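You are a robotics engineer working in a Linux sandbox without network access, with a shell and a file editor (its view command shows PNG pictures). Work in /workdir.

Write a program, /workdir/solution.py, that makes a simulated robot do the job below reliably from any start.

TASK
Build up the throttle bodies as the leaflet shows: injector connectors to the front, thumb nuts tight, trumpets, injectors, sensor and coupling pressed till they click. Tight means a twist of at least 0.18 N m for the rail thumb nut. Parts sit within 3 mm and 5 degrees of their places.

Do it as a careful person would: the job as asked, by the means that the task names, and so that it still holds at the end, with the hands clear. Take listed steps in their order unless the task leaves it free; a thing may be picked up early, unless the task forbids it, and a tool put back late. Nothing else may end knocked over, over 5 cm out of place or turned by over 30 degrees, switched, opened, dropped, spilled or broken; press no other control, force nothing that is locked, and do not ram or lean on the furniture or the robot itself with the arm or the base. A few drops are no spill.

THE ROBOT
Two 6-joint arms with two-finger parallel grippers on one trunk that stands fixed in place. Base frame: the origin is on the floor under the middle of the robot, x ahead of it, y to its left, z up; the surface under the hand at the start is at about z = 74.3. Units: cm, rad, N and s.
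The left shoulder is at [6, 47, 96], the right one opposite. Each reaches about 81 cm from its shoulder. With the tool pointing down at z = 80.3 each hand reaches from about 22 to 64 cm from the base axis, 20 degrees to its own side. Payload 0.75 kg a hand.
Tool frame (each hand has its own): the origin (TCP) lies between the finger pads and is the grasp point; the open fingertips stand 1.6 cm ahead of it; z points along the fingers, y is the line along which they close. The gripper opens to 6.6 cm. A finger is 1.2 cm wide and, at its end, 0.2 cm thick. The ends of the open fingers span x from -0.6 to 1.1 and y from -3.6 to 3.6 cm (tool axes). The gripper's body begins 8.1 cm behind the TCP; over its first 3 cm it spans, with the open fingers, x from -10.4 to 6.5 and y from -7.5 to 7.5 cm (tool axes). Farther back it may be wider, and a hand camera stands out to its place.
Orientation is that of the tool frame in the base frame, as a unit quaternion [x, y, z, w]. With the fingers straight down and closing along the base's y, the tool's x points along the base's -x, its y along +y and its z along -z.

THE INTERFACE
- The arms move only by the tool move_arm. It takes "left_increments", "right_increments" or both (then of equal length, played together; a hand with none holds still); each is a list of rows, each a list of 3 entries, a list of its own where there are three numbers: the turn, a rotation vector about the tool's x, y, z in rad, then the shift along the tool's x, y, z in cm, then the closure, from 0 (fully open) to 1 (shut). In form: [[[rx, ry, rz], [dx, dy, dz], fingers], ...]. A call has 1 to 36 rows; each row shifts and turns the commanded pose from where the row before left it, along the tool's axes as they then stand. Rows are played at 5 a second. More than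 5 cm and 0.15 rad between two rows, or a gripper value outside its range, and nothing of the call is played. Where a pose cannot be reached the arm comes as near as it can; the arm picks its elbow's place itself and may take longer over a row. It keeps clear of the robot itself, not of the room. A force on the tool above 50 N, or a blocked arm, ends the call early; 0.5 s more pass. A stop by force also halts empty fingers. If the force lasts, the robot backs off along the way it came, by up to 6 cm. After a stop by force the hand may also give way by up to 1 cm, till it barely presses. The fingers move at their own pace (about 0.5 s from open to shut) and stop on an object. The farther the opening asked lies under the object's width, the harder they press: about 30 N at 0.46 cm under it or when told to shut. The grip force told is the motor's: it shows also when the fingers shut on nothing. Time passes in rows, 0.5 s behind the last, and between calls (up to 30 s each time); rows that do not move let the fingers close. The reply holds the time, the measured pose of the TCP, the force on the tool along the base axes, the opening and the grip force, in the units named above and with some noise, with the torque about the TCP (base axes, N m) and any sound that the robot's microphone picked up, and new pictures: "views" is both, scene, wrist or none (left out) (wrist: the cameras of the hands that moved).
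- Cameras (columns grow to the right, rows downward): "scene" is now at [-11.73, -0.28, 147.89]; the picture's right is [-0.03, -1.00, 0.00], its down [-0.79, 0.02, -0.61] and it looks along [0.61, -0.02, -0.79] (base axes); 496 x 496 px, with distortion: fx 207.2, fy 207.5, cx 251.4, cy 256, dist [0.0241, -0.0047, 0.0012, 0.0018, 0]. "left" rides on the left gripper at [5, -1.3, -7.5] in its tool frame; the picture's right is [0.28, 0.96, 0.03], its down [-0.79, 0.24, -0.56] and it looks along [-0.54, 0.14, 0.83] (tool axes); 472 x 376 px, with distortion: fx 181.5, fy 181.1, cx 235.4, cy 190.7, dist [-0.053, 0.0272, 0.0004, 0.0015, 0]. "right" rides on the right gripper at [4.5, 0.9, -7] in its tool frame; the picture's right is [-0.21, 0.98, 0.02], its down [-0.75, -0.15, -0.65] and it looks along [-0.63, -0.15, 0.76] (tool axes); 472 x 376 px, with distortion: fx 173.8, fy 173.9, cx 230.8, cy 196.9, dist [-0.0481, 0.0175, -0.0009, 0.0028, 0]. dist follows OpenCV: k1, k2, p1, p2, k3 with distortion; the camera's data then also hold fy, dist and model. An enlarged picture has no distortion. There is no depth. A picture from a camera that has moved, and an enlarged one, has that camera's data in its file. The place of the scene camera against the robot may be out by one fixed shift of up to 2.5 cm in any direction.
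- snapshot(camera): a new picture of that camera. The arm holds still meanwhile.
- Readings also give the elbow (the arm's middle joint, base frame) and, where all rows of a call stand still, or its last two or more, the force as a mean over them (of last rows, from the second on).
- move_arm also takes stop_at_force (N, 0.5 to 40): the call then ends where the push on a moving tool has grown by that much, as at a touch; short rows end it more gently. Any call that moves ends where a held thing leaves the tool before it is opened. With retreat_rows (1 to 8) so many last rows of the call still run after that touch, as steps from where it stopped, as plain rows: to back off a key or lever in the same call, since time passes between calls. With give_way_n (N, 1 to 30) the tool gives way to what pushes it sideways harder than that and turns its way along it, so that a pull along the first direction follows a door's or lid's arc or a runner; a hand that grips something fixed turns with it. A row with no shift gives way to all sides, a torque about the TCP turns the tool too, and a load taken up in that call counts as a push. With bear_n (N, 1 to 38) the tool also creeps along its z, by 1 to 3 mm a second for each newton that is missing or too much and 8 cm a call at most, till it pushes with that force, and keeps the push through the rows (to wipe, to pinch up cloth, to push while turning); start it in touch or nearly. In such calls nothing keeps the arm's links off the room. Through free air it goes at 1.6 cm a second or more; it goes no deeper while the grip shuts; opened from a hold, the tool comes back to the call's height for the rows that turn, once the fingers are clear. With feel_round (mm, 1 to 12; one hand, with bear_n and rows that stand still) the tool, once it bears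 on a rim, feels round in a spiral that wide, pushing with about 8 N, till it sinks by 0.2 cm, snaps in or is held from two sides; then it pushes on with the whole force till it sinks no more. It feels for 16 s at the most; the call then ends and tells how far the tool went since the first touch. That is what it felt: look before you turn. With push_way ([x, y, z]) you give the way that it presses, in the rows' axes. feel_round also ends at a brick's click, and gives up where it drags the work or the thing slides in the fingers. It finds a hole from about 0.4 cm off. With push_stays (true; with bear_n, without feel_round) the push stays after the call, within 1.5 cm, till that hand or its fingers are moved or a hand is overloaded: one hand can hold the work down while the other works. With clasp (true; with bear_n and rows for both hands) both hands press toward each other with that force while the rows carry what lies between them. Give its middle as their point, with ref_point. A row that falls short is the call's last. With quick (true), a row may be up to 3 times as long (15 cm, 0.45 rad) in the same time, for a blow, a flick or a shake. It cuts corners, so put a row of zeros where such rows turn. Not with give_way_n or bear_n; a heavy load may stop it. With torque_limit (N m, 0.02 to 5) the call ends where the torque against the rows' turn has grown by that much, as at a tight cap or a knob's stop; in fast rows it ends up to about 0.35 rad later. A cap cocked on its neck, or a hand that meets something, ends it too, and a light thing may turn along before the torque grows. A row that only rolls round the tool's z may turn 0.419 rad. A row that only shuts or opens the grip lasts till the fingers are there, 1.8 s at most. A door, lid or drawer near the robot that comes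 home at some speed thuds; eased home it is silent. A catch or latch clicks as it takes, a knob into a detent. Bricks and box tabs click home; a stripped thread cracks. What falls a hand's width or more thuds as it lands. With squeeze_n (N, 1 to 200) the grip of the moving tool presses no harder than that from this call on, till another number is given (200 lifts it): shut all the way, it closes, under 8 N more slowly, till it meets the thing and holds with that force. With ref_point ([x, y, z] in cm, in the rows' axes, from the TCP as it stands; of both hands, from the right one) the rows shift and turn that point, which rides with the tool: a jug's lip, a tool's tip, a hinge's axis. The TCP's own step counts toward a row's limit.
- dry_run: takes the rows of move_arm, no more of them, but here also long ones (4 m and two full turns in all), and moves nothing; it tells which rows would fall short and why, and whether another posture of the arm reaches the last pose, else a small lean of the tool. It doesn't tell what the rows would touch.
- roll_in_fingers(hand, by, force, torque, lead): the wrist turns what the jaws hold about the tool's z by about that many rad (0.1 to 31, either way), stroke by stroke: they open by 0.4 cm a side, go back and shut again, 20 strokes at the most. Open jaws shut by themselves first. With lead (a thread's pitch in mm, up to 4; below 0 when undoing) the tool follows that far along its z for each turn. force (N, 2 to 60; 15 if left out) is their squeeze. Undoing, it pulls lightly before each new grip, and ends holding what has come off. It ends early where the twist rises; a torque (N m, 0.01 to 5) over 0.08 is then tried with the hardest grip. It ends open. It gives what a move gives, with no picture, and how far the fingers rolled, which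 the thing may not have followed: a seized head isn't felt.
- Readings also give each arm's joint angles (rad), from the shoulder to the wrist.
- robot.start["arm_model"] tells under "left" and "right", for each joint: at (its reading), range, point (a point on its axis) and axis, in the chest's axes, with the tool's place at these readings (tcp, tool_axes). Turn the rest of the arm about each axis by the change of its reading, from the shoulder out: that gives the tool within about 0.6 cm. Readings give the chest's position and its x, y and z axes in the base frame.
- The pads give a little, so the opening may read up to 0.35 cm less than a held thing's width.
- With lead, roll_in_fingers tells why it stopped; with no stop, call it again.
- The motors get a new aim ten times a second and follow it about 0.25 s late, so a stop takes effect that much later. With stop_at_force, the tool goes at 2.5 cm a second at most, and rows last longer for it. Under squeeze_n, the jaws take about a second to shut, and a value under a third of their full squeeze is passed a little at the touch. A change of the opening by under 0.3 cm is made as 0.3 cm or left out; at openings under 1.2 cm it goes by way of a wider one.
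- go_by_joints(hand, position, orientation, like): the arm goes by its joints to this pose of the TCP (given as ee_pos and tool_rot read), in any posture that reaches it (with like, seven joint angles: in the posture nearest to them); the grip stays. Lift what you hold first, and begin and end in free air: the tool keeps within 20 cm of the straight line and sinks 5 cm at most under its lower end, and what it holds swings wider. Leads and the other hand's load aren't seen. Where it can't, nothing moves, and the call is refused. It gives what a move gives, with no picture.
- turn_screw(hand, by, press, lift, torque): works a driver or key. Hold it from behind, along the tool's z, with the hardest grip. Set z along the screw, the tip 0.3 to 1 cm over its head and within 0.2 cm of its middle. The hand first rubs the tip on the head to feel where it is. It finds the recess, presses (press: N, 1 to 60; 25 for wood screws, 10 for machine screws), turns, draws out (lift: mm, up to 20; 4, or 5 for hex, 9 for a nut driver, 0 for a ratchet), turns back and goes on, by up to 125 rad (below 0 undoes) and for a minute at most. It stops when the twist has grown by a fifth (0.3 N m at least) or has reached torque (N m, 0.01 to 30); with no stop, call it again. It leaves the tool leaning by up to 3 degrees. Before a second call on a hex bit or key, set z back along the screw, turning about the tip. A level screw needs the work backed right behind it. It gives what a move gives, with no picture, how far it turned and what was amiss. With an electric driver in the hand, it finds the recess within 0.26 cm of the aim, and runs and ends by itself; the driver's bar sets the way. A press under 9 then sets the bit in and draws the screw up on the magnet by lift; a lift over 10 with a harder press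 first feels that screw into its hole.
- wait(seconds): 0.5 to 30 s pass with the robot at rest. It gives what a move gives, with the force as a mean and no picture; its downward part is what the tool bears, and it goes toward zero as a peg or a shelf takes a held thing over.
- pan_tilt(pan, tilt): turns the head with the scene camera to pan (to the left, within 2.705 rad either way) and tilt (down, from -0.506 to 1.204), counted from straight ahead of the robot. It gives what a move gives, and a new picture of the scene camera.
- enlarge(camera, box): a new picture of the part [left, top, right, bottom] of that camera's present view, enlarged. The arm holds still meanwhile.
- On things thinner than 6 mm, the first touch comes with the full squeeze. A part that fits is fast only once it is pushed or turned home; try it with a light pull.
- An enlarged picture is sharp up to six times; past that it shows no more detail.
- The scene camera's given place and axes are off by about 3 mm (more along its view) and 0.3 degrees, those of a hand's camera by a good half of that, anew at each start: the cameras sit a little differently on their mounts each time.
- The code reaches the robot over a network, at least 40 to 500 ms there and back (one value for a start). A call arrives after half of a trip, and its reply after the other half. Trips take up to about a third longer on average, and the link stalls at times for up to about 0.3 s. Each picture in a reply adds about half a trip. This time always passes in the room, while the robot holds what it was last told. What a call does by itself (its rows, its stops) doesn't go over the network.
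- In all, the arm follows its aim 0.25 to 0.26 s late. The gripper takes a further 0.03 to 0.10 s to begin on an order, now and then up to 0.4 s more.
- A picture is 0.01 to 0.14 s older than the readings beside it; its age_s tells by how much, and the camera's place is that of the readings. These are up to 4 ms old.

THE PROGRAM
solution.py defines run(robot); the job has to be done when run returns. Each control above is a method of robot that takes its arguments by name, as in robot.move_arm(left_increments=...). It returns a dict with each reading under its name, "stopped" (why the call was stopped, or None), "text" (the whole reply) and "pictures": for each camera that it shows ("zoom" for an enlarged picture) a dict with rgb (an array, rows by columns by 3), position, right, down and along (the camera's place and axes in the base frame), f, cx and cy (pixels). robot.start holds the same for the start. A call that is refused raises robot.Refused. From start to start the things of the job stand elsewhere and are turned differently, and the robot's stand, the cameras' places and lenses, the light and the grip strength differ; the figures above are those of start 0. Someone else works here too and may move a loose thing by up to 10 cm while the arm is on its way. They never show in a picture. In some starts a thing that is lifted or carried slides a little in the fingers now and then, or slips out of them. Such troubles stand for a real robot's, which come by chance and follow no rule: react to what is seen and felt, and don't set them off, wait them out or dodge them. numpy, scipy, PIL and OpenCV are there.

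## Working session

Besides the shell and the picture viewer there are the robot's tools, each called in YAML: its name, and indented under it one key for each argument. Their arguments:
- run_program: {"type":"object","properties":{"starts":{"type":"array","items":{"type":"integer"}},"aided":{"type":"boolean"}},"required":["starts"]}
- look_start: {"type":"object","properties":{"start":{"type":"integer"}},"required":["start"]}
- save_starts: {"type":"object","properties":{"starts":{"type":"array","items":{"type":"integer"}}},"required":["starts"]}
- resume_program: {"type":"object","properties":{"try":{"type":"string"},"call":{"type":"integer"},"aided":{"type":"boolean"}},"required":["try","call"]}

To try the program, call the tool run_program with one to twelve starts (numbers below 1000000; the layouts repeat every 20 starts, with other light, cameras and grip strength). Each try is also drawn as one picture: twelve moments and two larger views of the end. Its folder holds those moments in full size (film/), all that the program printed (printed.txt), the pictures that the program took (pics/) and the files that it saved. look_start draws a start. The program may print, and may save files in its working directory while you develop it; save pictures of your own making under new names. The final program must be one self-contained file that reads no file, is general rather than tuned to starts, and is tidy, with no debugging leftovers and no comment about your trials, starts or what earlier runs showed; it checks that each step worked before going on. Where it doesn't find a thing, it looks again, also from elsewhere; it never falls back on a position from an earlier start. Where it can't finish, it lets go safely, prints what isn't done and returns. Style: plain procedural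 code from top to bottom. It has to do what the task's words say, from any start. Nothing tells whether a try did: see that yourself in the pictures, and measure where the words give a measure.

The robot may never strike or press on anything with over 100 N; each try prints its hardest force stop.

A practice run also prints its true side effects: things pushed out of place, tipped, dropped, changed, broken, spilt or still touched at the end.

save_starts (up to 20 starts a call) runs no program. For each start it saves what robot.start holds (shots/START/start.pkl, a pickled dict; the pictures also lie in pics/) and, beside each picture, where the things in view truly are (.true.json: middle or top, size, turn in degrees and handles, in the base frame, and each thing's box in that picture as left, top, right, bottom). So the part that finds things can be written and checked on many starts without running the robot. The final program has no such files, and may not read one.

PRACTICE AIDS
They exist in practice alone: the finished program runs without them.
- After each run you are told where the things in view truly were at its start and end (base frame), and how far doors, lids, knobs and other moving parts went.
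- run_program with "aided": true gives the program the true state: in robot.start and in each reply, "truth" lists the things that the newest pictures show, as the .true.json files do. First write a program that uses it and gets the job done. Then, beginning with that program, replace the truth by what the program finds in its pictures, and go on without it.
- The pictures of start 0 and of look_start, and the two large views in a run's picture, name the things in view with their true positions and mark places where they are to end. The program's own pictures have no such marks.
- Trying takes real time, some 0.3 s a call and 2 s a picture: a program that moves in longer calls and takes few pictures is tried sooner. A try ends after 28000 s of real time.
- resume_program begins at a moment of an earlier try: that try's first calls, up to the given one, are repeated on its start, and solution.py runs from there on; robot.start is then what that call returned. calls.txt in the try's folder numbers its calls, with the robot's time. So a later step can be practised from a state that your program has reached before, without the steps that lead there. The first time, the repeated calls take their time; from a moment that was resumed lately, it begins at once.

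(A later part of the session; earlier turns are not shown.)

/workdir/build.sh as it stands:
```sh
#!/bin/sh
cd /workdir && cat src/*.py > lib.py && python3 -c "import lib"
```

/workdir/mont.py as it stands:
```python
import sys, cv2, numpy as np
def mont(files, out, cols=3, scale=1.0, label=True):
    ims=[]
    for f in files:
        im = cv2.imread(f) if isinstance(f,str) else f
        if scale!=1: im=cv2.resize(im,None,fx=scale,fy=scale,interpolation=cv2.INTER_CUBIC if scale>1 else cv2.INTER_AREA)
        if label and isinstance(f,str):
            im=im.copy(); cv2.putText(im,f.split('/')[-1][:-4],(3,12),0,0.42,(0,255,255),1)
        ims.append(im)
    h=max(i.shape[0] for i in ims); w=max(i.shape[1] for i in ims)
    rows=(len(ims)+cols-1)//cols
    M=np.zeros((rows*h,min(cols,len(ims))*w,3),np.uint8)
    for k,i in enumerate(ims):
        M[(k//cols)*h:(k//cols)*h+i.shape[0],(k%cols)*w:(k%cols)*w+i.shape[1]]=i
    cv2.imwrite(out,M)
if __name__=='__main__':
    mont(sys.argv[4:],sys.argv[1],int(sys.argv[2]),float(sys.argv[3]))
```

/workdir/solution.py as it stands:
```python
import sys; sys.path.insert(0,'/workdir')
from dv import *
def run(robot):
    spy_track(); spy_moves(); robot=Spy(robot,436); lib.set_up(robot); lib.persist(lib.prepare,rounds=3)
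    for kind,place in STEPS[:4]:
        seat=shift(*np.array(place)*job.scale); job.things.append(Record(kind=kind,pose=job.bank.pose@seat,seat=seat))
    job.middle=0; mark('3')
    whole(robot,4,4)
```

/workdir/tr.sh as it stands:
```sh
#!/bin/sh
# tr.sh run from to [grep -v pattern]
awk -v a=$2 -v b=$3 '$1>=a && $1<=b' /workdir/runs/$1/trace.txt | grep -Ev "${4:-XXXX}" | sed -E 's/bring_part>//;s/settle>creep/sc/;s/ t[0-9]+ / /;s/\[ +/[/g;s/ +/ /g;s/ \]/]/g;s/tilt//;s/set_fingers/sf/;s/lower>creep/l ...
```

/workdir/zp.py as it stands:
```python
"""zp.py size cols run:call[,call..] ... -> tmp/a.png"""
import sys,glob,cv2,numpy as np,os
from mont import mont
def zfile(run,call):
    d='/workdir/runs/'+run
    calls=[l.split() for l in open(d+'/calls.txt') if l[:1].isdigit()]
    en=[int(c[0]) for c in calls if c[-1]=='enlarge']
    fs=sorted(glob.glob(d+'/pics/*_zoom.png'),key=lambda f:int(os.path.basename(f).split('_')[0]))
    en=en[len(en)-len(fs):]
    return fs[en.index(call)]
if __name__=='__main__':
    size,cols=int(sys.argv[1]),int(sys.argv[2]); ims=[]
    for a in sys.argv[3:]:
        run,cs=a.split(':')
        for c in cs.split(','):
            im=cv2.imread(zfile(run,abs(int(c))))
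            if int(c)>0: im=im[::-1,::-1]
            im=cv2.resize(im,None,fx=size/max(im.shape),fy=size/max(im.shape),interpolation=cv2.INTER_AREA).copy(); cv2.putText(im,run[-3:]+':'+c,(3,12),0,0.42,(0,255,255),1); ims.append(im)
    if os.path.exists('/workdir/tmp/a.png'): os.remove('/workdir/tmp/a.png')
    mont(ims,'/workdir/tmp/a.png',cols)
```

```bash
cd /workdir && ./tr.sh 060_start300 526 548 | cut -c1-150; rm -f tmp/a.png; python3 mont.py tmp/a.png 4 0.85 runs/060_start300/v0528.jpg runs/060_start300/v0534.jpg runs/060_start300/v0546.jpg runs/060_start300/v0555.jpg
```

```text
527 pick>grip>travel l - p[-51.93 24.68 5.19] [46.8 4.4] yaw-171.7 F[-9 -2 2] gap4.48 g0.0 T-0.12 
528 SEE see_loose l rail [-0.69 0.29 -0.12 0.15 -0.05 -0.16] q 0.87
528 SEE see_loose l rail [-0.02 0.05 0.03 0.11 -0.07 0.14] q 0.87
529 grip>sc l - p[-51.36 24.55 3.46] [47.9 4.] yaw-172.9 F[-10 -2 2] gap2.36 g0.1 T-0.06 
530 grip>sc l - p[-50.71 24.46 1.61] [47.8 3.8] yaw-173.0 F[-10 -3 3] gap2.36 g0.1 T0.06 
531 grip>sc l - p[-50.13 24.52 0.67] [48. 3.6] yaw-172.7 F[-8 -2 4] gap2.36 g0.1 T-0.14 
532 pick>grip>sf l - p[-50.09 24.53 0.65] [48.2 3.5] yaw-173.2 F[-8 -2 4] gap0.64 g33.3 T-0.11 
533 set_aside>pick>creep l rail p[-47.73 25.16 3.] [-82.4 -7.6] yaw-82.4 F[10 2 -6] gap0.64 g32.3 T0.11 
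534 SEE see_load l rail [-0.02 -0.26 0.25 -3.85 -0.58 -0.9] q 0.72
536 set_aside>put_down>travel l rail p[-49.07 23.35 2.43] [0.7 1.] yaw150.9 F[2 0 2] gap0.68 g32.6 T0.06 
537 put_down>sc l rail p[-48.75 23.32 0.75] [-0. 0.8] yaw151.3 F[-2 1 2] gap0.68 g32.9 T0.07 
538 put_down>lo l rail p[-48.77 23.74 0.52] [0. -0.8] yaw151.4 F[0 1 2] gap0.68 g33.3 T0.03 
539 put_down>lo l rail p[-48.69 23.53 0.19] [0.1 -0.2] yaw151.0 F[0 1 2] gap0.68 g33.5 T-0.03 
540 put_down>lo l rail p[-48.63 23.47 -0.06] [-0.1 -0.1] yaw151.0 F[-1 0 4] gap0.68 g33.3 T0.08 
541 put_down>lo l rail p[-48.61 23.76 -0.08] [-0. -1.2] yaw151.1 F[0 -1 6] gap0.68 g32.8 T0.03 
542 put_down>lo l rail p[-48.59 23.73 -0.1] [-0.5 -1.1] yaw150.9 F[-4 -1 11] gap0.68 g32.8 T0.11 
543 put_down>draw_off>relax l rail p[-48.62 23.73 -0.07] [-0.5 -0.8] yaw151.1 F[0 2 2] gap0.68 g33.3 T-0.08 
544 put_down>draw_off>sf l - p[-48.41 24.14 2.61] [18.6 40.4] yaw61.4 F[0 0 0] gap3.2 g0.1 T0.06 
545 put_down>draw_off>creep l - p[-50.44 22.76 5.53] [17.3 35.2] yaw60.6 F[5 1 -4] gap3.2 g0.0 T-0.07 
546 SEE shed_rail l rail [0.07 -0.09 0.06 1.1 -0.5 -4.68] q 0.19
546 SEE shed_rail l rail [-0.24 0.29 -0.08 -2.55 -4.29 0.09] q 0.24
548 survey>park>travel l - p[-64.59 4.95 25.79] [-0.1 0.4] yaw-69.1 F[0 0 4] gap3.2 g0.1 T0.0 
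```

View /workdir/tmp/a.png

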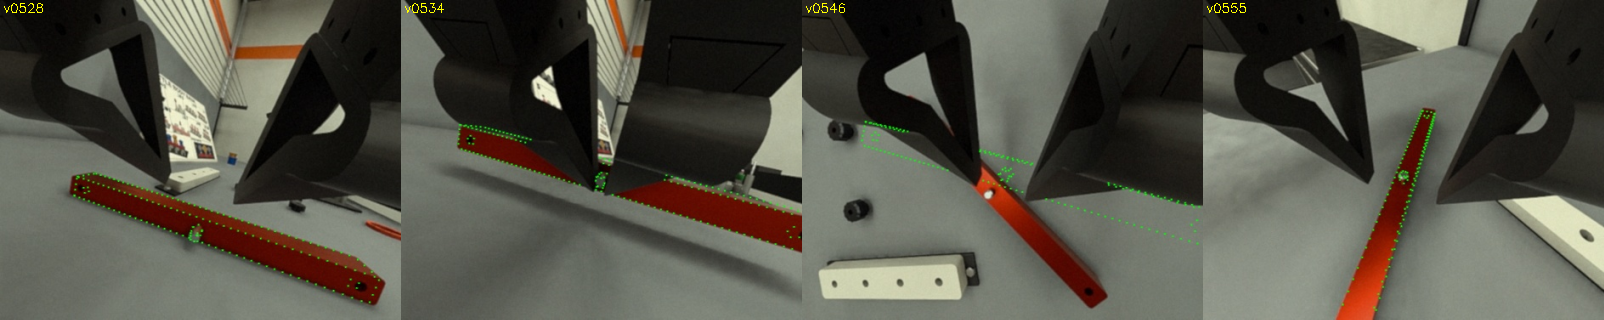

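```bash
cd /workdir && ./build.sh && awk 'length>120 {print FNR": "$0}' lib.py; grep -n "votes" lib.py; cp lib.py solution.py && cp -r src old/src_run061 && python3 -c "import solution" && wc -l solution.py
```

```text
2020 solution.py
```

run_program:
  starts: [312,313,314,315,316,317,318,319,320,321,326,327]

```text
start 312: the program ran to its end; ended at 2042 s after 1079 calls; force stops 0; side effects: none; picture: runs/061_start312/film.png
truly, at the start (base frame, cm): trumpet seal ring middle [75.7, -42.4, 75.3]; trumpet seal ring middle [38.6, 0.0, 75.3]; trumpet seal ring middle [41.9, -43.0, 75.3]; fuel rail middle [55.2, 41.7, 76.5], turned 177.0 degrees; short intake trumpet middle [56.8, -52.4, 76.9], turned 76.0 degrees; green injector middle [59.0, 24.7, 78.1], turned -86.0 degrees; long intake trumpet middle [56.8, -44.5, 77.9], turned 117.0 degrees; green injector middle [59.3, 20.1, 78.1], turned -86.0 degrees; short intake trumpet middle [66.8, -27.1, 76.9], turned 83.0 degrees; green injector middle [59.6, 15.6, 78.1], turned -86.0 degrees; air pressure sensor middle [59.1, 29.3, 77.6], turned -86.0 degrees; fuel coupling middle [51.5, 14.4, 76.6], turned 92.0 degrees; rail thumb nut middle [54.3, 19.4, 75.7], turned 75.0 degrees; rail thumb nut middle [48.8, 28.7, 75.7], turned 134.0 degrees; throttle body bank middle [54.5, -6.7, 79.9], turned -119.0 degrees
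truly, at the end (base frame, cm): trumpet seal ring middle [33.1, -12.2, 81.2]; trumpet seal ring middle [33.2, 1.9, 81.2]; trumpet seal ring middle [33.1, -5.0, 81.2]; fuel rail middle [27.8, -5.0, 83.0], turned 89.0 degrees; short intake trumpet middle [33.2, 2.1, 83.6], turned 75.0 degrees; green injector middle [27.1, -12.2, 79.8], turned -89.0 degrees; long intake trumpet middle [33.1, -5.1, 84.6], turned 102.0 degrees; green injector middle [27.2, -5.0, 79.8], turned -89.0 degrees; short intake trumpet middle [32.9, -12.3, 83.6], turned 114.0 degrees; green injector middle [27.4, 2.2, 79.8], turned -91.0 degrees; air pressure sensor middle [34.0, 7.4, 79.3], turned -117.0 degrees; fuel coupling middle [27.8, -5.0, 85.0], turned 61.0 degrees; rail thumb nut middle [27.6, -16.0, 84.1], turned 16.0 degrees; rail thumb nut middle [27.9, 6.0, 84.1], turned 52.0 degrees
Trying again: there is no free place for the ring
Trying again: the rail does not lie as it did
Trying again: a move was stopped: stopped in row 6 (right hand): the held thing left the tool; the commanded pose is now the measured one
All parts are mounted.

start 313: the program ran to its end; ended at 866 s after 574 calls; force stops 0; side effects: none; picture: runs/061_start313/film.png
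truly, at the start (base frame, cm): trumpet seal ring middle [28.7, -21.1, 73.8]; trumpet seal ring middle [34.3, -13.5, 73.8]; trumpet seal ring middle [40.2, -62.4, 73.8]; fuel rail middle [65.2, -9.4, 74.9], turned 45.0 degrees; short intake trumpet middle [61.0, -55.6, 75.3], turned 97.0 degrees; green injector middle [59.1, 17.8, 76.5], turned -97.0 degrees; long intake trumpet middle [53.9, -38.8, 76.3], turned 78.0 degrees; green injector middle [58.5, 13.4, 76.5], turned -97.0 degrees; short intake trumpet middle [55.2, -50.0, 75.3], turned 87.0 degrees; green injector middle [58.0, 9.0, 76.5], turned -97.0 degrees; air pressure sensor middle [60.1, 22.1, 76.0], turned -97.0 degrees; fuel coupling middle [32.5, 1.2, 75.0], turned 72.0 degrees; rail thumb nut middle [41.7, 14.3, 74.2], turned 160.0 degrees; rail thumb nut middle [50.8, 26.4, 74.2], turned 88.0 degrees; throttle body bank middle [48.8, -12.4, 78.3], turned -100.0 degrees
truly, at the end (base frame, cm): trumpet seal ring middle [43.7, -40.8, 73.8]; trumpet seal ring middle [39.9, -33.1, 73.8]; trumpet seal ring middle [40.2, -62.4, 73.8]; fuel rail middle [65.2, -9.4, 74.9], turned 45.0 degrees; short intake trumpet middle [61.0, -55.6, 75.3], turned 97.0 degrees; green injector middle [26.3, -17.9, 78.2], turned -71.0 degrees; long intake trumpet middle [53.9, -38.8, 76.3], turned 78.0 degrees; green injector middle [24.1, -11.2, 78.2], turned -73.0 degrees; short intake trumpet middle [55.2, -50.0, 75.3], turned 87.0 degrees; green injector middle [22.5, -4.8, 78.2], turned 19.0 degrees; air pressure sensor middle [26.4, 2.4, 77.6], turned -169.0 degrees; fuel coupling middle [28.9, 15.7, 75.0], turned 103.0 degrees; rail thumb nut middle [41.7, 14.3, 74.2], turned 160.0 degrees; rail thumb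 nut middle [50.8, 26.4, 74.2], turned 88.0 degrees
Trying again: the injector is not in the fingers as it should be
While recovering: a move was stopped: stopped in row 5 (right hand): the arm was blocked; the commanded pose is now the measured one
Trying again: a move was stopped: stopped in row 5 (right hand): the arm was blocked; the commanded pose is now the measured one
While recovering: a move was stopped: stopped in row 5 (right hand): the arm was blocked; the commanded pose is now the measured one
Trying again: a move was stopped: stopped in row 5 (right hand): the arm was blocked; the commanded pose is now the measured one
While recovering: a move was stopped: stopped in row 6 (right hand): the arm was blocked; the commanded pose is now the measured one
Trying again: a move was stopped: stopped in row 6 (right hand): the held thing left the tool; the commanded pose is now the measured one
Trying again: the bank cannot be drawn nearer
Trying again: the bank cannot be drawn nearer
Trying again: the bank cannot be drawn nearer
Trying again: the bank cannot be drawn nearer
Trying again: the bank cannot be drawn nearer
Trying again: the bank cannot be drawn nearer
Trying again: the bank cannot be drawn nearer
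Trying again: the bank cannot be drawn nearer
Trying again: the bank cannot be drawn nearer
Not mounted: injector, rail, nut, nut, coupling, ring, ring, ring, short trumpet, long trumpet, short trumpet

start 314: the program ran to its end; ended at 2646 s after 1486 calls; force stops 0; side effects: none; picture: runs/061_start314/film.png
truly, at the start (base frame, cm): trumpet seal ring middle [34.1, -19.8, 74.0]; trumpet seal ring middle [62.3, -51.9, 74.0]; trumpet seal ring middle [73.7, -43.1, 74.0]; fuel rail middle [54.3, 26.8, 75.2], turned -90.0 degrees; short intake trumpet middle [52.5, -53.2, 75.6], turned 90.0 degrees; green injector middle [62.9, 22.9, 76.8], turned -89.0 degrees; long intake trumpet middle [62.2, -43.7, 76.7], turned -17.0 degrees; green injector middle [62.9, 18.2, 76.8], turned -89.0 degrees; short intake trumpet middle [56.3, -34.0, 75.6], turned 106.0 degrees; green injector middle [63.0, 13.5, 76.8], turned -89.0 degrees; air pressure sensor middle [63.4, 27.6, 76.3], turned -89.0 degrees; fuel coupling middle [42.0, 4.2, 75.3], turned 91.0 degrees; rail thumb nut middle [38.0, 15.9, 74.3], turned 53.0 degrees; rail thumb nut middle [38.5, 22.7, 74.3], turned 81.0 degrees; throttle body bank middle [57.3, -10.5, 78.7], turned -100.0 degrees
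truly, at the end (base frame, cm): trumpet seal ring middle [33.7, 2.4, 80.0]; trumpet seal ring middle [33.4, -5.0, 80.0]; trumpet seal ring middle [33.2, -12.3, 80.0]; fuel rail middle [27.9, -4.9, 81.8], turned -91.0 degrees; short intake trumpet middle [33.5, 2.4, 82.5], turned 153.0 degrees; long intake trumpet middle [33.3, -5.1, 83.5], turned 1.0 degrees; short intake trumpet middle [33.2, -12.5, 82.5], turned 171.0 degrees; air pressure sensor middle [34.4, 7.9, 78.0], turned 121.0 degrees; fuel coupling middle [27.9, -4.9, 84.0], turned 81.0 degrees; rail thumb nut middle [27.6, -16.3, 83.0], turned -99.0 degrees; rail thumb nut middle [28.1, 6.4, 83.0], turned 174.0 degrees
Trying again: the bank is not where it was
Trying again: the injector is not on its seat
Trying again: the bank is not where it was
Trying again: the bank is not where it was
Trying again: the bank is not where it was
Trying again: the bank is not where it was
Trying again: the bank is not where it was
Trying again: the bank is not where it was
Trying again: the bank is not where it was
All parts are mounted.

start 315: the program ran to its end; ended at 2035 s after 933 calls; force stops 0; side effects: none; picture: runs/061_start315/film.png
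truly, at the start (base frame, cm): trumpet seal ring middle [30.8, -3.3, 74.6]; trumpet seal ring middle [54.2, -26.4, 74.6]; trumpet seal ring middle [52.7, -47.2, 74.6]; fuel rail middle [59.9, 11.9, 75.8], turned -80.0 degrees; short intake trumpet middle [65.6, -38.4, 76.1], turned 103.0 degrees; green injector middle [52.8, 37.8, 77.4], turned -84.0 degrees; long intake trumpet middle [64.6, -26.0, 77.2], turned 95.0 degrees; green injector middle [53.3, 33.4, 77.4], turned -84.0 degrees; short intake trumpet middle [50.7, -18.2, 76.1], turned 111.0 degrees; green injector middle [53.8, 28.9, 77.4], turned -84.0 degrees; air pressure sensor middle [52.9, 42.3, 76.8], turned -84.0 degrees; fuel coupling middle [33.0, 26.6, 75.9], turned 76.0 degrees; rail thumb nut middle [44.5, 28.3, 75.0], turned -133.0 degrees; rail thumb nut middle [33.0, 40.4, 75.0], turned 114.0 degrees; throttle body bank middle [49.3, 5.2, 79.1], turned -64.0 degrees; throttle body leaflet middle [78.6, 12.1, 87.8], turned -78.0 degrees
truly, at the end (base frame, cm): trumpet seal ring middle [32.3, 3.5, 80.4]; trumpet seal ring middle [33.1, -10.9, 80.4]; trumpet seal ring middle [32.8, -3.5, 80.4]; fuel rail middle [27.5, -4.0, 82.1], turned -87.0 degrees; short intake trumpet middle [32.5, 3.4, 82.7], turned 165.0 degrees; green injector middle [26.7, 3.2, 79.0], turned -87.0 degrees; long intake trumpet middle [32.8, -3.7, 83.7], turned 124.0 degrees; green injector middle [27.1, -4.0, 79.0], turned -85.0 degrees; short intake trumpet middle [66.9, -16.6, 76.7], turned 46.0 degrees; green injector middle [27.4, -11.0, 79.0], turned -88.0 degrees; air pressure sensor middle [33.0, 8.7, 78.5], turned -112.0 degrees; fuel coupling middle [27.5, -4.0, 84.1], turned 49.0 degrees; rail thumb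 nut middle [27.1, 6.9, 83.2], turned 150.0 degrees; rail thumb nut middle [28.1, -14.7, 83.2], turned 101.0 degrees
Trying again: a move was stopped: stopped in row 17 (right hand): the held thing left the tool; the commanded pose is now the measured one
Trying again: no hand gets hold of the short trumpet
Trying again: no hand gets hold of the short trumpet
Trying again: no hand gets hold of the short trumpet
Trying again: no hand gets hold of the short trumpet
Trying again: no hand gets hold of the short trumpet
Trying again: no hand gets hold of the short trumpet
Trying again: no hand gets hold of the short trumpet
Trying again: no hand gets hold of the short trumpet
Trying again: no hand gets hold of the short trumpet
Trying again: no hand gets hold of the short trumpet
Trying again: no hand gets hold of the short trumpet
Trying again: no hand gets hold of the short trumpet
Trying again: no hand gets hold of the short trumpet
Trying again: no hand gets hold of the short trumpet
Not mounted: short trumpet

start 316: the program ran to its end; ended at 1733 s after 974 calls; force stops 0; side effects: none; picture: runs/061_start316/film.png
truly, at the start (base frame, cm): trumpet seal ring middle [37.6, -25.0, 74.7]; trumpet seal ring middle [70.0, -24.6, 74.7]; trumpet seal ring middle [45.0, -19.9, 74.7]; fuel rail middle [41.1, 10.5, 75.9], turned -62.0 degrees; short intake trumpet middle [67.4, -14.7, 76.3], turned -75.0 degrees; green injector middle [64.4, 38.1, 77.6], turned -91.0 degrees; long intake trumpet middle [58.4, -32.4, 77.4], turned 117.0 degrees; green injector middle [64.3, 33.4, 77.6], turned -91.0 degrees; short intake trumpet middle [57.3, -22.1, 76.3], turned 120.0 degrees; green injector middle [64.3, 28.8, 77.6], turned -91.0 degrees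; air pressure sensor middle [65.0, 42.7, 77.0], turned -91.0 degrees; fuel coupling middle [59.8, 28.9, 76.0], turned 120.0 degrees; rail thumb nut middle [56.6, 24.3, 75.1], turned 95.0 degrees; rail thumb nut middle [48.3, 33.0, 75.1], turned -132.0 degrees; throttle body bank middle [57.7, 5.4, 79.4], turned -60.0 degrees
truly, at the end (base frame, cm): trumpet seal ring middle [32.8, -3.9, 80.7]; trumpet seal ring middle [33.1, -11.2, 80.7]; trumpet seal ring middle [32.7, 3.4, 80.7]; fuel rail middle [27.5, -4.0, 82.5], turned -89.0 degrees; short intake trumpet middle [32.8, 3.3, 83.1], turned 6.0 degrees; green injector middle [26.9, 3.3, 79.3], turned -88.0 degrees; long intake trumpet middle [32.9, -4.0, 84.1], turned 177.0 degrees; green injector middle [27.0, -4.0, 79.3], turned -88.0 degrees; short intake trumpet middle [33.0, -11.3, 83.1], turned -180.0 degrees; green injector middle [27.1, -11.3, 79.3], turned -90.0 degrees; air pressure sensor middle [33.5, 8.7, 78.7], turned -122.0 degrees; fuel coupling middle [27.5, -4.0, 84.5], turned 55.0 degrees; rail thumb nut middle [27.7, -15.2, 83.6], turned 160.0 degrees; rail thumb nut middle [27.4, 7.1, 83.6], turned -32.0 degrees
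All parts are mounted.

start 317: the program ran to its end; ended at 824 s after 467 calls; force stops 0; side effects: tb bank tipped; picture: runs/061_start317/film.png
truly, at the start (base frame, cm): trumpet seal ring middle [40.7, -26.9, 74.4]; trumpet seal ring middle [66.3, -11.2, 74.4]; trumpet seal ring middle [67.1, -21.3, 74.4]; fuel rail middle [52.1, 30.8, 75.7], turned 100.0 degrees; short intake trumpet middle [69.4, -46.8, 76.1], turned -37.0 degrees; green injector middle [58.0, 29.5, 77.3], turned -85.0 degrees; long intake trumpet middle [58.6, -22.7, 77.1], turned -49.0 degrees; green injector middle [58.4, 24.8, 77.3], turned -85.0 degrees; short intake trumpet middle [59.4, -34.6, 76.1], turned 111.0 degrees; green injector middle [58.8, 20.2, 77.3], turned -85.0 degrees; air pressure sensor middle [58.2, 34.2, 76.7], turned -85.0 degrees; fuel coupling middle [38.9, 10.0, 75.8], turned 79.0 degrees; rail thumb nut middle [35.6, 22.7, 74.8], turned 74.0 degrees; rail thumb nut middle [47.7, 21.0, 74.8], turned 82.0 degrees; throttle body bank middle [54.2, -4.5, 79.2], turned -116.0 degrees
truly, at the end (base frame, cm): trumpet seal ring middle [40.7, -26.9, 74.4]; trumpet seal ring middle [66.3, -11.2, 74.4]; trumpet seal ring middle [67.1, -21.3, 74.4]; fuel rail middle [52.1, 30.8, 75.7], turned 100.0 degrees; short intake trumpet middle [69.4, -46.8, 76.1], turned -37.0 degrees; green injector middle [58.0, 29.5, 77.3], turned -85.0 degrees; long intake trumpet middle [58.6, -22.7, 77.1], turned -49.0 degrees; green injector middle [58.4, 24.8, 77.3], turned -85.0 degrees; short intake trumpet middle [59.4, -34.6, 76.1], turned 111.0 degrees; green injector middle [31.2, -29.4, 82.5], turned -105.0 degrees; air pressure sensor middle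 [35.9, -9.8, 76.1], turned -104.0 degrees; fuel coupling middle [44.8, 27.5, 75.8], turned 109.0 degrees; rail thumb nut middle [35.6, 22.7, 74.8], turned 74.0 degrees; rail thumb nut middle [47.7, 21.0, 74.8], turned 82.0 degrees; throttle body bank middle [32.8, -22.3, 78.8], turned -110.0 degrees
Trying again: a move was stopped: stopped in row 3 (right hand): the held thing left the tool; the commanded pose is now the measured one
Trying again: a move was stopped: stopped in row 5 (right hand): the held thing left the tool; the commanded pose is now the measured one
Trying again: the bank is not where it was
While recovering: a move was stopped: stopped in row 9 (right hand): the held thing left the tool; the commanded pose is now the measured one
Trying again: the injector is not in the fingers as it should be
Trying again: the bank is not where it was
Trying again: a move was stopped: stopped in row 7 (right hand): the held thing left the tool; the commanded pose is now the measured one
Trying again: the bank is not to be seen
Trying again: the bank is not to be seen
Trying again: the bank is not to be seen
Trying again: the bank is not to be seen
Trying again: the bank is not to be seen
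Trying again: the bank is not to be seen
Not mounted: injector, injector, injector, rail, nut, nut, coupling, ring, ring, ring, short trumpet, long trumpet, short trumpet

start 318: the program ran to its end; ended at 1621 s after 759 calls; force stops 0; side effects: none; picture: runs/061_start318/film.png
truly, at the start (base frame, cm): trumpet seal ring middle [36.2, -4.8, 73.6]; trumpet seal ring middle [31.4, -38.0, 73.6]; trumpet seal ring middle [68.7, -22.9, 73.6]; fuel rail middle [32.9, 37.2, 74.8], turned -180.0 degrees; short intake trumpet middle [59.7, -36.3, 75.2], turned 104.0 degrees; green injector middle [54.9, 27.4, 76.5], turned -84.0 degrees; long intake trumpet middle [56.3, -51.1, 76.3], turned 95.0 degrees; green injector middle [55.4, 22.6, 76.5], turned -84.0 degrees; short intake trumpet middle [54.6, -28.5, 75.2], turned -63.0 degrees; green injector middle [55.9, 17.8, 76.5], turned -84.0 degrees; air pressure sensor middle [55.0, 32.2, 75.9], turned -84.0 degrees; fuel coupling middle [40.7, 29.9, 74.1], turned 44.0 degrees; rail thumb nut middle [34.6, 15.2, 74.0], turned 48.0 degrees; rail thumb nut middle [44.6, 13.6, 74.0], turned 116.0 degrees; throttle body bank middle [52.6, -5.7, 78.4], turned -61.0 degrees
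truly, at the end (base frame, cm): trumpet seal ring middle [44.9, -32.0, 73.6]; trumpet seal ring middle [31.4, -38.0, 73.6]; trumpet seal ring middle [68.7, -22.9, 73.6]; fuel rail middle [18.2, -6.2, 74.8], turned 89.0 degrees; short intake trumpet middle [59.7, -36.3, 75.2], turned 104.0 degrees; green injector middle [27.6, 3.5, 78.3], turned -88.0 degrees; long intake trumpet middle [56.3, -51.1, 76.3], turned 95.0 degrees; green injector middle [27.7, -4.1, 78.3], turned -89.0 degrees; short intake trumpet middle [54.6, -28.5, 75.2], turned -63.0 degrees; green injector middle [27.8, -11.7, 78.3], turned -88.0 degrees; air pressure sensor middle [34.4, 9.2, 77.7], turned 127.0 degrees; fuel coupling middle [40.7, 29.9, 74.1], turned 44.0 degrees; rail thumb nut middle [36.7, 24.6, 74.0], turned 49.0 degrees; rail thumb nut middle [44.6, 13.6, 74.0], turned 116.0 degrees
Trying again: the rail is not on its seat
Trying again: no hand gets hold of the rail
Trying again: no hand gets hold of the rail
Trying again: no hand gets hold of the rail
Trying again: no hand gets hold of the rail
Trying again: no hand gets hold of the rail
Trying again: no hand gets hold of the rail
Trying again: no hand gets hold of the rail
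Trying again: no hand gets hold of the rail
Not mounted: rail, nut, nut, coupling, ring, ring, ring, short trumpet, long trumpet, short trumpet

start 319: the program ran to its end; ended at 1769 s after 1011 calls; force stops 0; side effects: none; picture: runs/061_start319/film.png
truly, at the start (base frame, cm): trumpet seal ring middle [38.2, 3.2, 74.2]; trumpet seal ring middle [25.1, -23.7, 74.2]; trumpet seal ring middle [52.4, -43.6, 74.2]; fuel rail middle [44.5, 45.9, 75.4], turned 8.0 degrees; short intake trumpet middle [62.1, -50.0, 75.8], turned -93.0 degrees; green injector middle [55.6, 31.0, 77.1], turned -88.0 degrees; long intake trumpet middle [52.2, -26.9, 76.9], turned 14.0 degrees; green injector middle [55.7, 26.2, 77.1], turned -88.0 degrees; short intake trumpet middle [49.9, -36.4, 75.8], turned 93.0 degrees; green injector middle [55.9, 21.5, 77.1], turned -88.0 degrees; air pressure sensor middle [55.2, 38.4, 76.5], turned -86.0 degrees; fuel coupling middle [35.9, 19.2, 74.7], turned 78.0 degrees; rail thumb nut middle [42.7, 22.7, 74.6], turned 105.0 degrees; rail thumb nut middle [49.7, 23.7, 74.6], turned 136.0 degrees; throttle body bank middle [48.8, -1.3, 79.0], turned -107.0 degrees
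truly, at the end (base frame, cm): trumpet seal ring middle [33.4, -5.3, 80.3]; trumpet seal ring middle [33.4, 2.3, 80.3]; trumpet seal ring middle [33.1, -12.9, 80.3]; fuel rail middle [27.8, -5.1, 82.1], turned -92.0 degrees; short intake trumpet middle [33.6, 2.4, 82.8], turned -31.0 degrees; green injector middle [27.5, 2.5, 78.9], turned -91.0 degrees; long intake trumpet middle [33.3, -5.2, 83.9], turned 40.0 degrees; green injector middle [27.2, -5.0, 78.9], turned -92.0 degrees; short intake trumpet middle [33.1, -12.7, 82.8], turned 153.0 degrees; green injector middle [26.9, -12.6, 78.9], turned -90.0 degrees; air pressure sensor middle [34.5, 7.9, 78.3], turned -4.0 degrees; fuel coupling middle [27.8, -5.1, 84.3], turned 58.0 degrees; rail thumb nut middle [27.4, -16.5, 83.3], turned -175.0 degrees; rail thumb nut middle [28.1, 6.5, 83.3], turned -97.0 degrees
Trying again: a move was stopped: stopped in row 8 (left hand): the held thing left the tool; the commanded pose is now the measured one
All parts are mounted.

start 320: the program ran to its end; ended at 1760 s after 955 calls; force stops 0; side effects: none; picture: runs/061_start320/film.png
truly, at the start (base frame, cm): trumpet seal ring middle [40.7, 5.3, 74.6]; trumpet seal ring middle [24.9, -37.9, 74.6]; trumpet seal ring middle [32.3, -4.1, 74.6]; fuel rail middle [56.9, 43.4, 75.9], turned 64.0 degrees; short intake trumpet middle [62.2, -26.7, 76.3], turned -129.0 degrees; green injector middle [63.2, 29.1, 77.5], turned -96.0 degrees; long intake trumpet middle [63.3, -36.7, 77.3], turned 50.0 degrees; green injector middle [62.7, 24.4, 77.5], turned -96.0 degrees; short intake trumpet middle [51.6, -32.9, 76.3], turned 64.0 degrees; green injector middle [62.2, 19.7, 77.5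], turned -96.0 degrees; air pressure sensor middle [64.2, 33.8, 76.9], turned -96.0 degrees; fuel coupling middle [42.2, 16.5, 76.0], turned 89.0 degrees; rail thumb nut middle [54.9, 24.4, 75.0], turned 119.0 degrees; rail thumb nut middle [45.0, 25.2, 75.0], turned 102.0 degrees; throttle body bank middle [53.4, -1.1, 79.4], turned -125.0 degrees
truly, at the end (base frame, cm): trumpet seal ring middle [34.0, -5.6, 80.8]; trumpet seal ring middle [33.6, -13.0, 80.8]; trumpet seal ring middle [33.9, 1.8, 80.8]; fuel rail middle [28.3, -5.6, 82.6], turned -91.0 degrees; short intake trumpet middle [33.6, -13.2, 83.2], turned -106.0 degrees; green injector middle [27.5, -13.0, 79.3], turned -89.0 degrees; long intake trumpet middle [33.8, -5.6, 84.3], turned 76.0 degrees; green injector middle [27.7, -5.5, 79.3], turned -91.0 degrees; short intake trumpet middle [34.0, 1.9, 83.2], turned 97.0 degrees; green injector middle [27.9, 2.0, 79.3], turned -90.0 degrees; air pressure sensor middle [34.9, 7.4, 78.7], turned -150.0 degrees; fuel coupling middle [28.3, -5.6, 84.7], turned 59.0 degrees; rail thumb nut middle [28.0, -17.0, 83.7], turned -65.0 degrees; rail thumb nut middle [28.5, 6.0, 83.7], turned -63.0 degrees
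Trying again: the fingers missed the long trumpet
All parts are mounted.

start 321: the program ran to its end; ended at 2027 s after 1248 calls; force stops 0; side effects: none; picture: runs/061_start321/film.png
truly, at the start (base frame, cm): trumpet seal ring middle [72.9, -27.1, 73.7]; trumpet seal ring middle [30.0, 1.5, 73.7]; trumpet seal ring middle [37.7, -31.8, 73.7]; fuel rail middle [56.4, 37.5, 74.9], turned -105.0 degrees; short intake trumpet middle [54.0, -12.8, 75.3], turned 34.0 degrees; green injector middle [63.8, 38.9, 76.5], turned -95.0 degrees; long intake trumpet middle [51.2, -42.9, 76.3], turned 177.0 degrees; green injector middle [63.3, 34.3, 76.5], turned -95.0 degrees; short intake trumpet middle [54.4, -24.6, 75.3], turned 98.0 degrees; green injector middle [62.9, 29.7, 76.5], turned -95.0 degrees; air pressure sensor middle [64.7, 43.5, 75.9], turned -95.0 degrees; fuel coupling middle [40.5, 19.6, 75.0], turned 81.0 degrees; rail thumb nut middle [46.9, 26.4, 74.1], turned 93.0 degrees; rail thumb nut middle [49.0, 39.8, 74.1], turned 84.0 degrees; throttle body bank middle [54.5, 8.1, 78.3], turned -90.0 degrees
truly, at the end (base frame, cm): trumpet seal ring middle [33.0, -11.7, 79.6]; trumpet seal ring middle [32.9, -4.6, 79.6]; trumpet seal ring middle [33.1, 2.7, 79.6]; fuel rail middle [27.6, -4.6, 81.4], turned 90.0 degrees; short intake trumpet middle [33.1, 2.8, 82.0], turned -4.0 degrees; green injector middle [27.1, -4.5, 78.3], turned -90.0 degrees; long intake trumpet middle [33.1, -4.5, 83.1], turned -148.0 degrees; short intake trumpet middle [33.0, -11.9, 82.0], turned 165.0 degrees; air pressure sensor middle [33.9, 8.2, 77.7], turned -125.0 degrees; fuel coupling middle [27.6, -4.6, 83.5], turned 33.0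 degrees; rail thumb nut middle [27.6, -15.7, 82.5], turned 37.0 degrees; rail thumb nut middle [27.7, 6.7, 82.5], turned -68.0 degrees
All parts are mounted.

start 326: the program ran to its end; ended at 1754 s after 1034 calls; force stops 0; side effects: none; picture: runs/061_start326/film.png
truly, at the start (base frame, cm): trumpet seal ring middle [31.0, -11.4, 75.3]; trumpet seal ring middle [54.8, -44.9, 75.3]; trumpet seal ring middle [57.2, -34.7, 75.3]; fuel rail middle [52.5, 9.9, 76.5], turned -83.0 degrees; short intake trumpet middle [52.7, -65.6, 76.8], turned 135.0 degrees; green injector middle [58.9, 10.6, 78.0], turned -96.0 degrees; long intake trumpet middle [45.2, -44.8, 77.8], turned 78.0 degrees; short intake trumpet middle [52.7, -56.3, 76.8], turned 89.0 degrees; air pressure sensor middle [59.9, 15.0, 77.5], turned -96.0 degrees; fuel coupling middle [32.2, -4.7, 75.8], turned -91.0 degrees; rail thumb nut middle [47.1, 9.4, 75.7], turned 78.0 degrees; rail thumb nut middle [43.7, 18.8, 75.7], turned 79.0 degrees; throttle body bank middle [48.2, -20.5, 79.8], turned -96.0 degrees
truly, at the end (base frame, cm): trumpet seal ring middle [33.3, 2.3, 81.0]; trumpet seal ring middle [33.2, -11.9, 81.0]; trumpet seal ring middle [33.4, -4.9, 81.0]; fuel rail middle [28.1, -4.8, 82.7], turned -90.0 degrees; short intake trumpet middle [33.3, -11.8, 83.3], turned -136.0 degrees; green injector middle [27.6, -11.8, 79.7], turned -90.0 degrees; long intake trumpet middle [33.3, -4.8, 84.3], turned 135.0 degrees; short intake trumpet middle [33.3, 2.3, 83.3], turned 148.0 degrees; air pressure sensor middle [34.0, 7.4, 79.2], turned -99.0 degrees; fuel coupling middle [28.1, -4.8, 84.7], turned -30.0 degrees; rail thumb nut middle [28.2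, -15.5, 83.8], turned 87.0 degrees; rail thumb nut middle [28.1, 6.0, 83.8], turned 31.0 degrees
All parts are mounted.

start 327: the program ran to its end; ended at 836 s after 474 calls; force stops 0; side effects: tb bank tipped; picture: runs/061_start327/film.png
truly, at the start (base frame, cm): trumpet seal ring middle [35.6, -10.6, 74.4]; trumpet seal ring middle [63.6, -43.7, 74.4]; trumpet seal ring middle [27.8, -26.7, 74.4]; fuel rail middle [33.6, 14.2, 75.6], turned 86.0 degrees; short intake trumpet middle [41.0, -62.5, 76.0], turned -38.0 degrees; green injector middle [57.3, 18.4, 77.2], turned -91.0 degrees; long intake trumpet middle [50.8, -45.6, 77.0], turned 66.0 degrees; green injector middle [57.3, 13.8, 77.2], turned -91.0 degrees; short intake trumpet middle [58.9, -33.7, 76.0], turned 135.0 degrees; green injector middle [57.2, 9.2, 77.2], turned -91.0 degrees; air pressure sensor middle [57.9, 22.9, 76.7], turned -91.0 degrees; fuel coupling middle [50.9, 8.4, 75.7], turned 117.0 degrees; rail thumb nut middle [41.5, 11.6, 74.8], turned -161.0 degrees; rail thumb nut middle [47.5, 18.5, 74.8], turned 113.0 degrees; throttle body bank middle [50.0, -12.7, 79.0], turned -139.0 degrees
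truly, at the end (base frame, cm): trumpet seal ring middle [43.5, -34.3, 74.4]; trumpet seal ring middle [63.6, -43.7, 74.4]; fuel rail middle [37.8, 25.7, 75.6], turned -150.0 degrees; short intake trumpet middle [41.0, -62.5, 76.0], turned -38.0 degrees; green injector middle [31.5, -30.9, 82.3], turned -119.0 degrees; long intake trumpet middle [50.8, -45.6, 77.0], turned 66.0 degrees; green injector middle [57.3, 13.8, 77.2], turned -91.0 degrees; short intake trumpet middle [58.9, -33.7, 76.0], turned 135.0 degrees; green injector middle [57.2, 9.2, 77.2], turned -91.0 degrees; fuel coupling middle [41.4, 21.7, 75.7], turned 118.0 degrees; rail thumb nut middle [41.5, 11.6, 74.8], turned -161.0 degrees; rail thumb nut middle [47.5, 18.5, 74.8], turned 113.0 degrees; throttle body bank middle [34.2, -24.1, 78.6], turned -118.0 degrees
Trying again: the bank is not where it was
Trying again: a move was stopped: stopped in row 6 (right hand): the held thing left the tool; the commanded pose is now the measured one
Trying again: the bank is not where it was
Trying again: a move was stopped: stopped in row 7 (right hand): the held thing left the tool; the commanded pose is now the measured one
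Trying again: the bank is not to be seen
Trying again: the bank is not to be seen
Trying again: the bank is not to be seen
Trying again: the bank is not to be seen
Trying again: the bank is not to be seen
Trying again: the bank is not to be seen
Trying again: the bank is not to be seen
Trying again: the bank is not to be seen
Not mounted: injector, injector, injector, rail, nut, nut, coupling, ring, ring, ring, short trumpet, long trumpet, short trumpet
```

```bash
cd /workdir && cat > cl.sh <<'EOF'
#!/bin/sh
# cl.sh run from to : compact call list
awk -v a=$2 -v b=$3 '$1>=a && $1<=b {k=$4; if(k=="enlarge") printf "%s ", $1; else if(k=="go_by_joints") printf "[G] "; else printf "."}' /workdir/runs/$1/calls.txt; echo
EOF
chmod +x cl.sh; ./cl.sh 061_start317 150 400; ./cl.sh 061_start327 220 400; ./cl.sh 061_start313 200 560
```

```text
...153 154 155 156 157 158 .160 .........170 .172 173 ..........184 ..................203 204 .....................226 227 228 .230 ........239 .241 242 ...........254 ......261 262 ......269 .271 .273 .275 ..[G] ...[G] ..285 286 287 ..290 291 .293 ......300 .302 303 ...............319 320 .322 .....328 .330 331 .[G] .335 336 .[G] ..341 342 343 344 ..347 .....353 .355 356 .358 359 [G] .362 ...366 367 368 ..371 372 373 [G] .376 377 .[G] ..382 383 384 385 .387 ........396 397 .399 400 
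220 .............234 .........244 245 246 .248 ......255 .257 258 .260 261 .........271 .......279 280 ...........292 .294 .296 .298 ......305 306 .308 .....314 .316 317 [G] .320 .[G] .[G] .326 327 .[G] ..332 333 334 335 336 337 338 339 340 341 .343 ......350 351 .353 354 .356 357 [G] .360 .[G] .[G] .366 367 .[G] ..372 373 374 375 376 377 378 379 380 381 382 [G] [G] 385 386 387 388 389 390 391 392 393 394 395 [G] [G] 398 399 400 
200 201 202 203 .205 ........214 .216 217 .............231 .............245 246 247 .249 ........258 .260 261 .........271 .......279 280 ..........291 .293 ........302 303 .305 .......313 .315 316 .318 319 320 .322 323 .325 326 ..........337 338 ..341 342 343 .345 ........354 .356 357 .......365 .367 368 .........378 .......386 387 ........396 .398 .400 .......408 409 ..412 413 414 .416 .......424 .426 427 ......434 .436 437 .......445 .......453 454 .456 ........465 .467 468 469 [G] .472 473 ..[G] .478 479 ..[G] .484 485 ..[G] .490 491 .[G] ..496 497 498 499 500 501 502 503 504 505 506 507 508 [G] [G] 511 512 513 514 515 516 [G] [G] 519 520 521 522 523 524 [G] [G] 527 528 529 530 531 532 [G] [G] 535 536 537 538 539 540 [G] [G] 543 544 545 546 547 548 [G] [G] 551 552 553 554 555 556 [G] [G] 559 560 
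```

View /workdir/runs/061_start327/film.png

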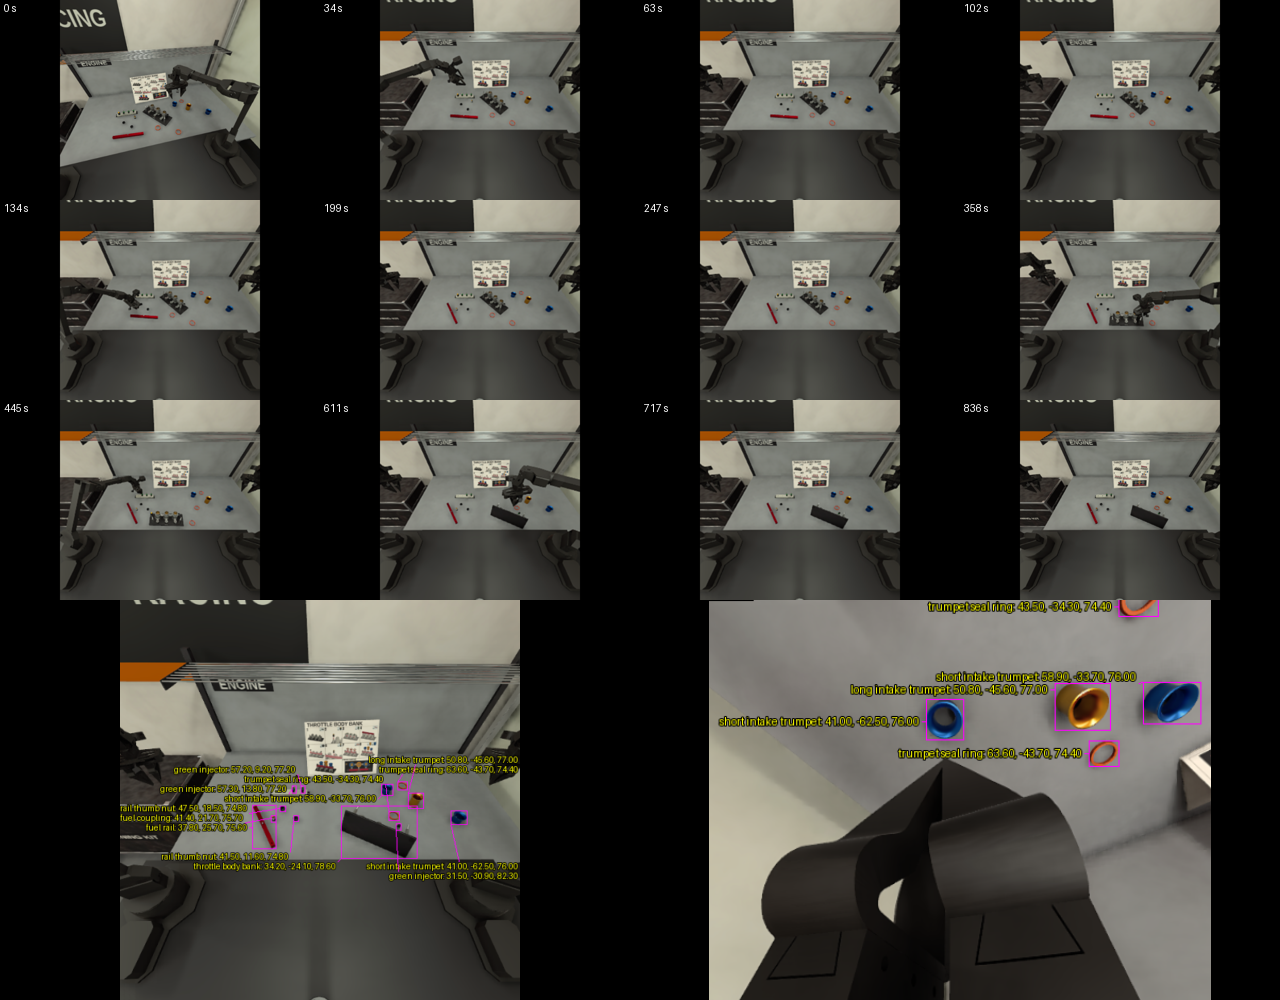

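```bash
cd /workdir && python3 zp.py 380 4 061_start327:271,280,292,294,296,298,306,308,314,316,317,320
```

```text
(no output)
```

View /workdir/tmp/a.png

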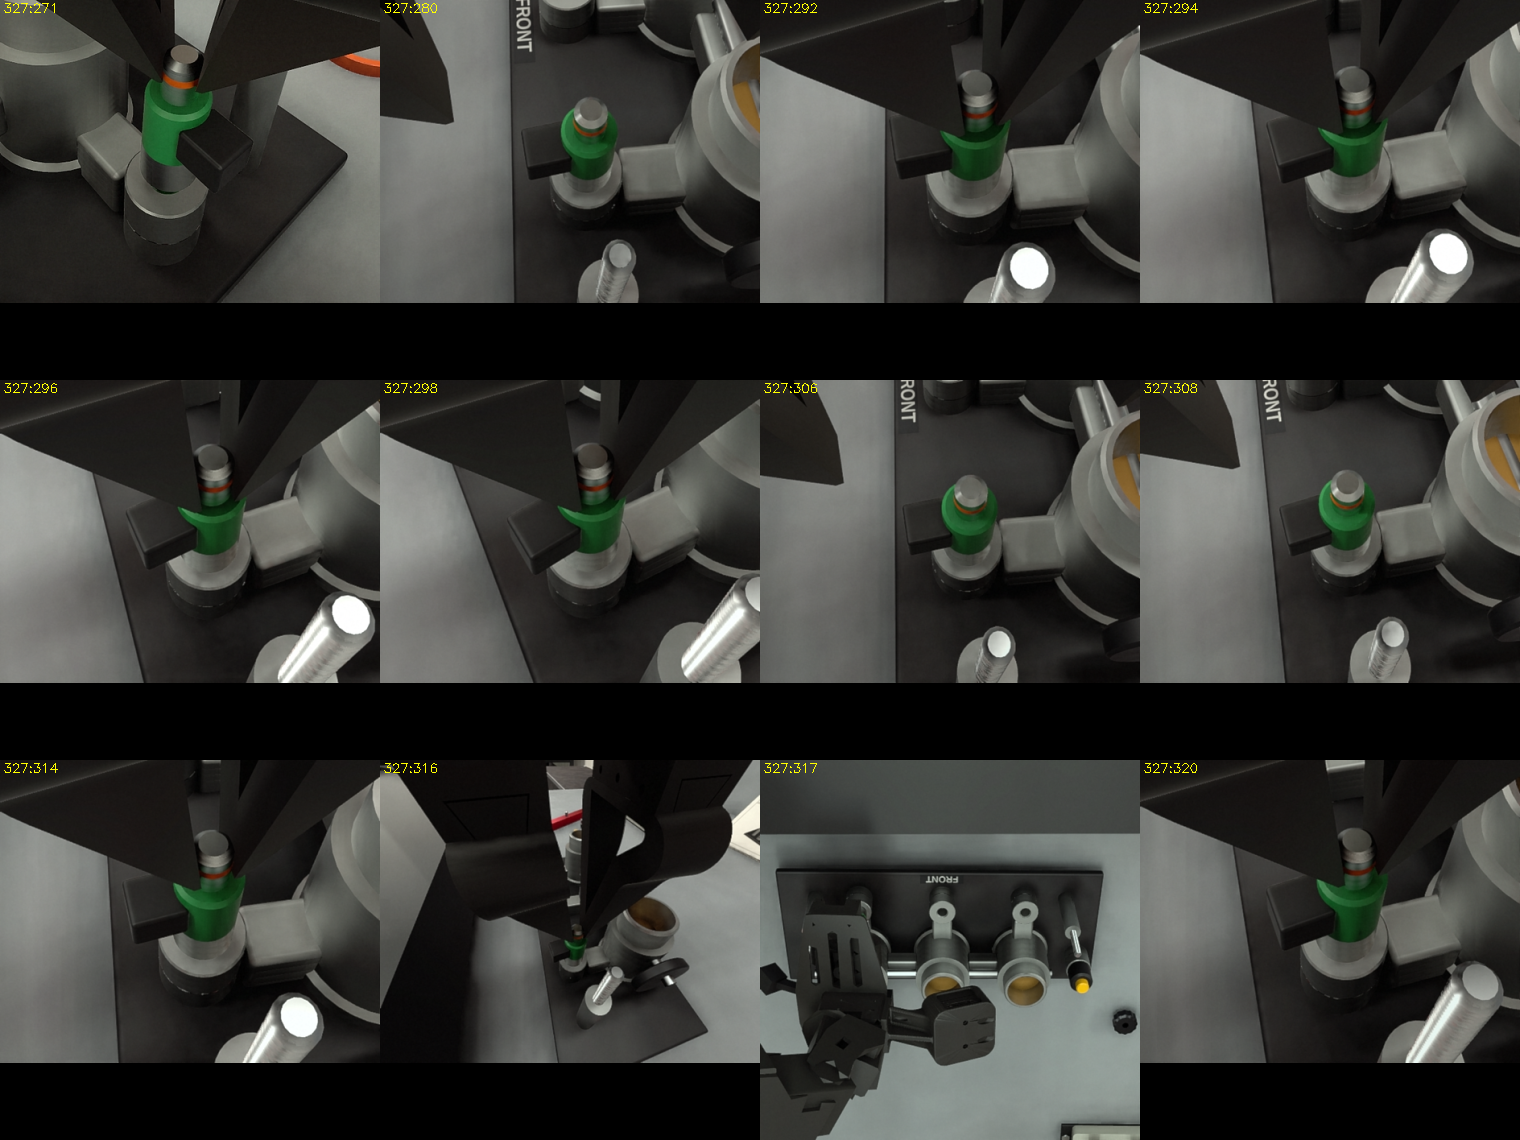

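```bash
cd /workdir && python3 zp.py 380 4 061_start317:242,254,262,269,271,275 061_start313:427,434,445,454,456,465; ./cl.sh 061_start314 200 760
```

```text
.....205 ..208 209 .....215 .217 218 ........227 .229 230 .........240 ..............255 256 257 .259 .......267 .269 270 .............284 .......292 293 ......300 .........310 311 ..314 315 316 .318 .........328 .330 331 .........341 .......349 350 .352 ......359 .361 362 .........372 .374 375 .......383 ....388 389 ......396 .398 .400 .........410 411 ..414 415 416 .418 .....424 .426 427 ..430 .432 433 ......440 .442 443 .445 446 .......454 .456 457 .459 .[G] [G] ..465 466 467 ..470 471 ...475 .477 478 .480 481 ....486 .488 489 ........498 .500 501 .503 504 ........513 ....518 519 ...[G] [G] ..527 528 529 530 ..533 ........542 .544 545 ............558 ....563 564 .........574 .........584 585 ..588 589 590 .592 ......599 .601 602 603 604 .606 607 608 609 ..............624 625 626 .......634 635 ....640 .................................674 ..............................705 706 707 .709 ......716 .718 719 720 ..............735 ....740 741 ...................
```

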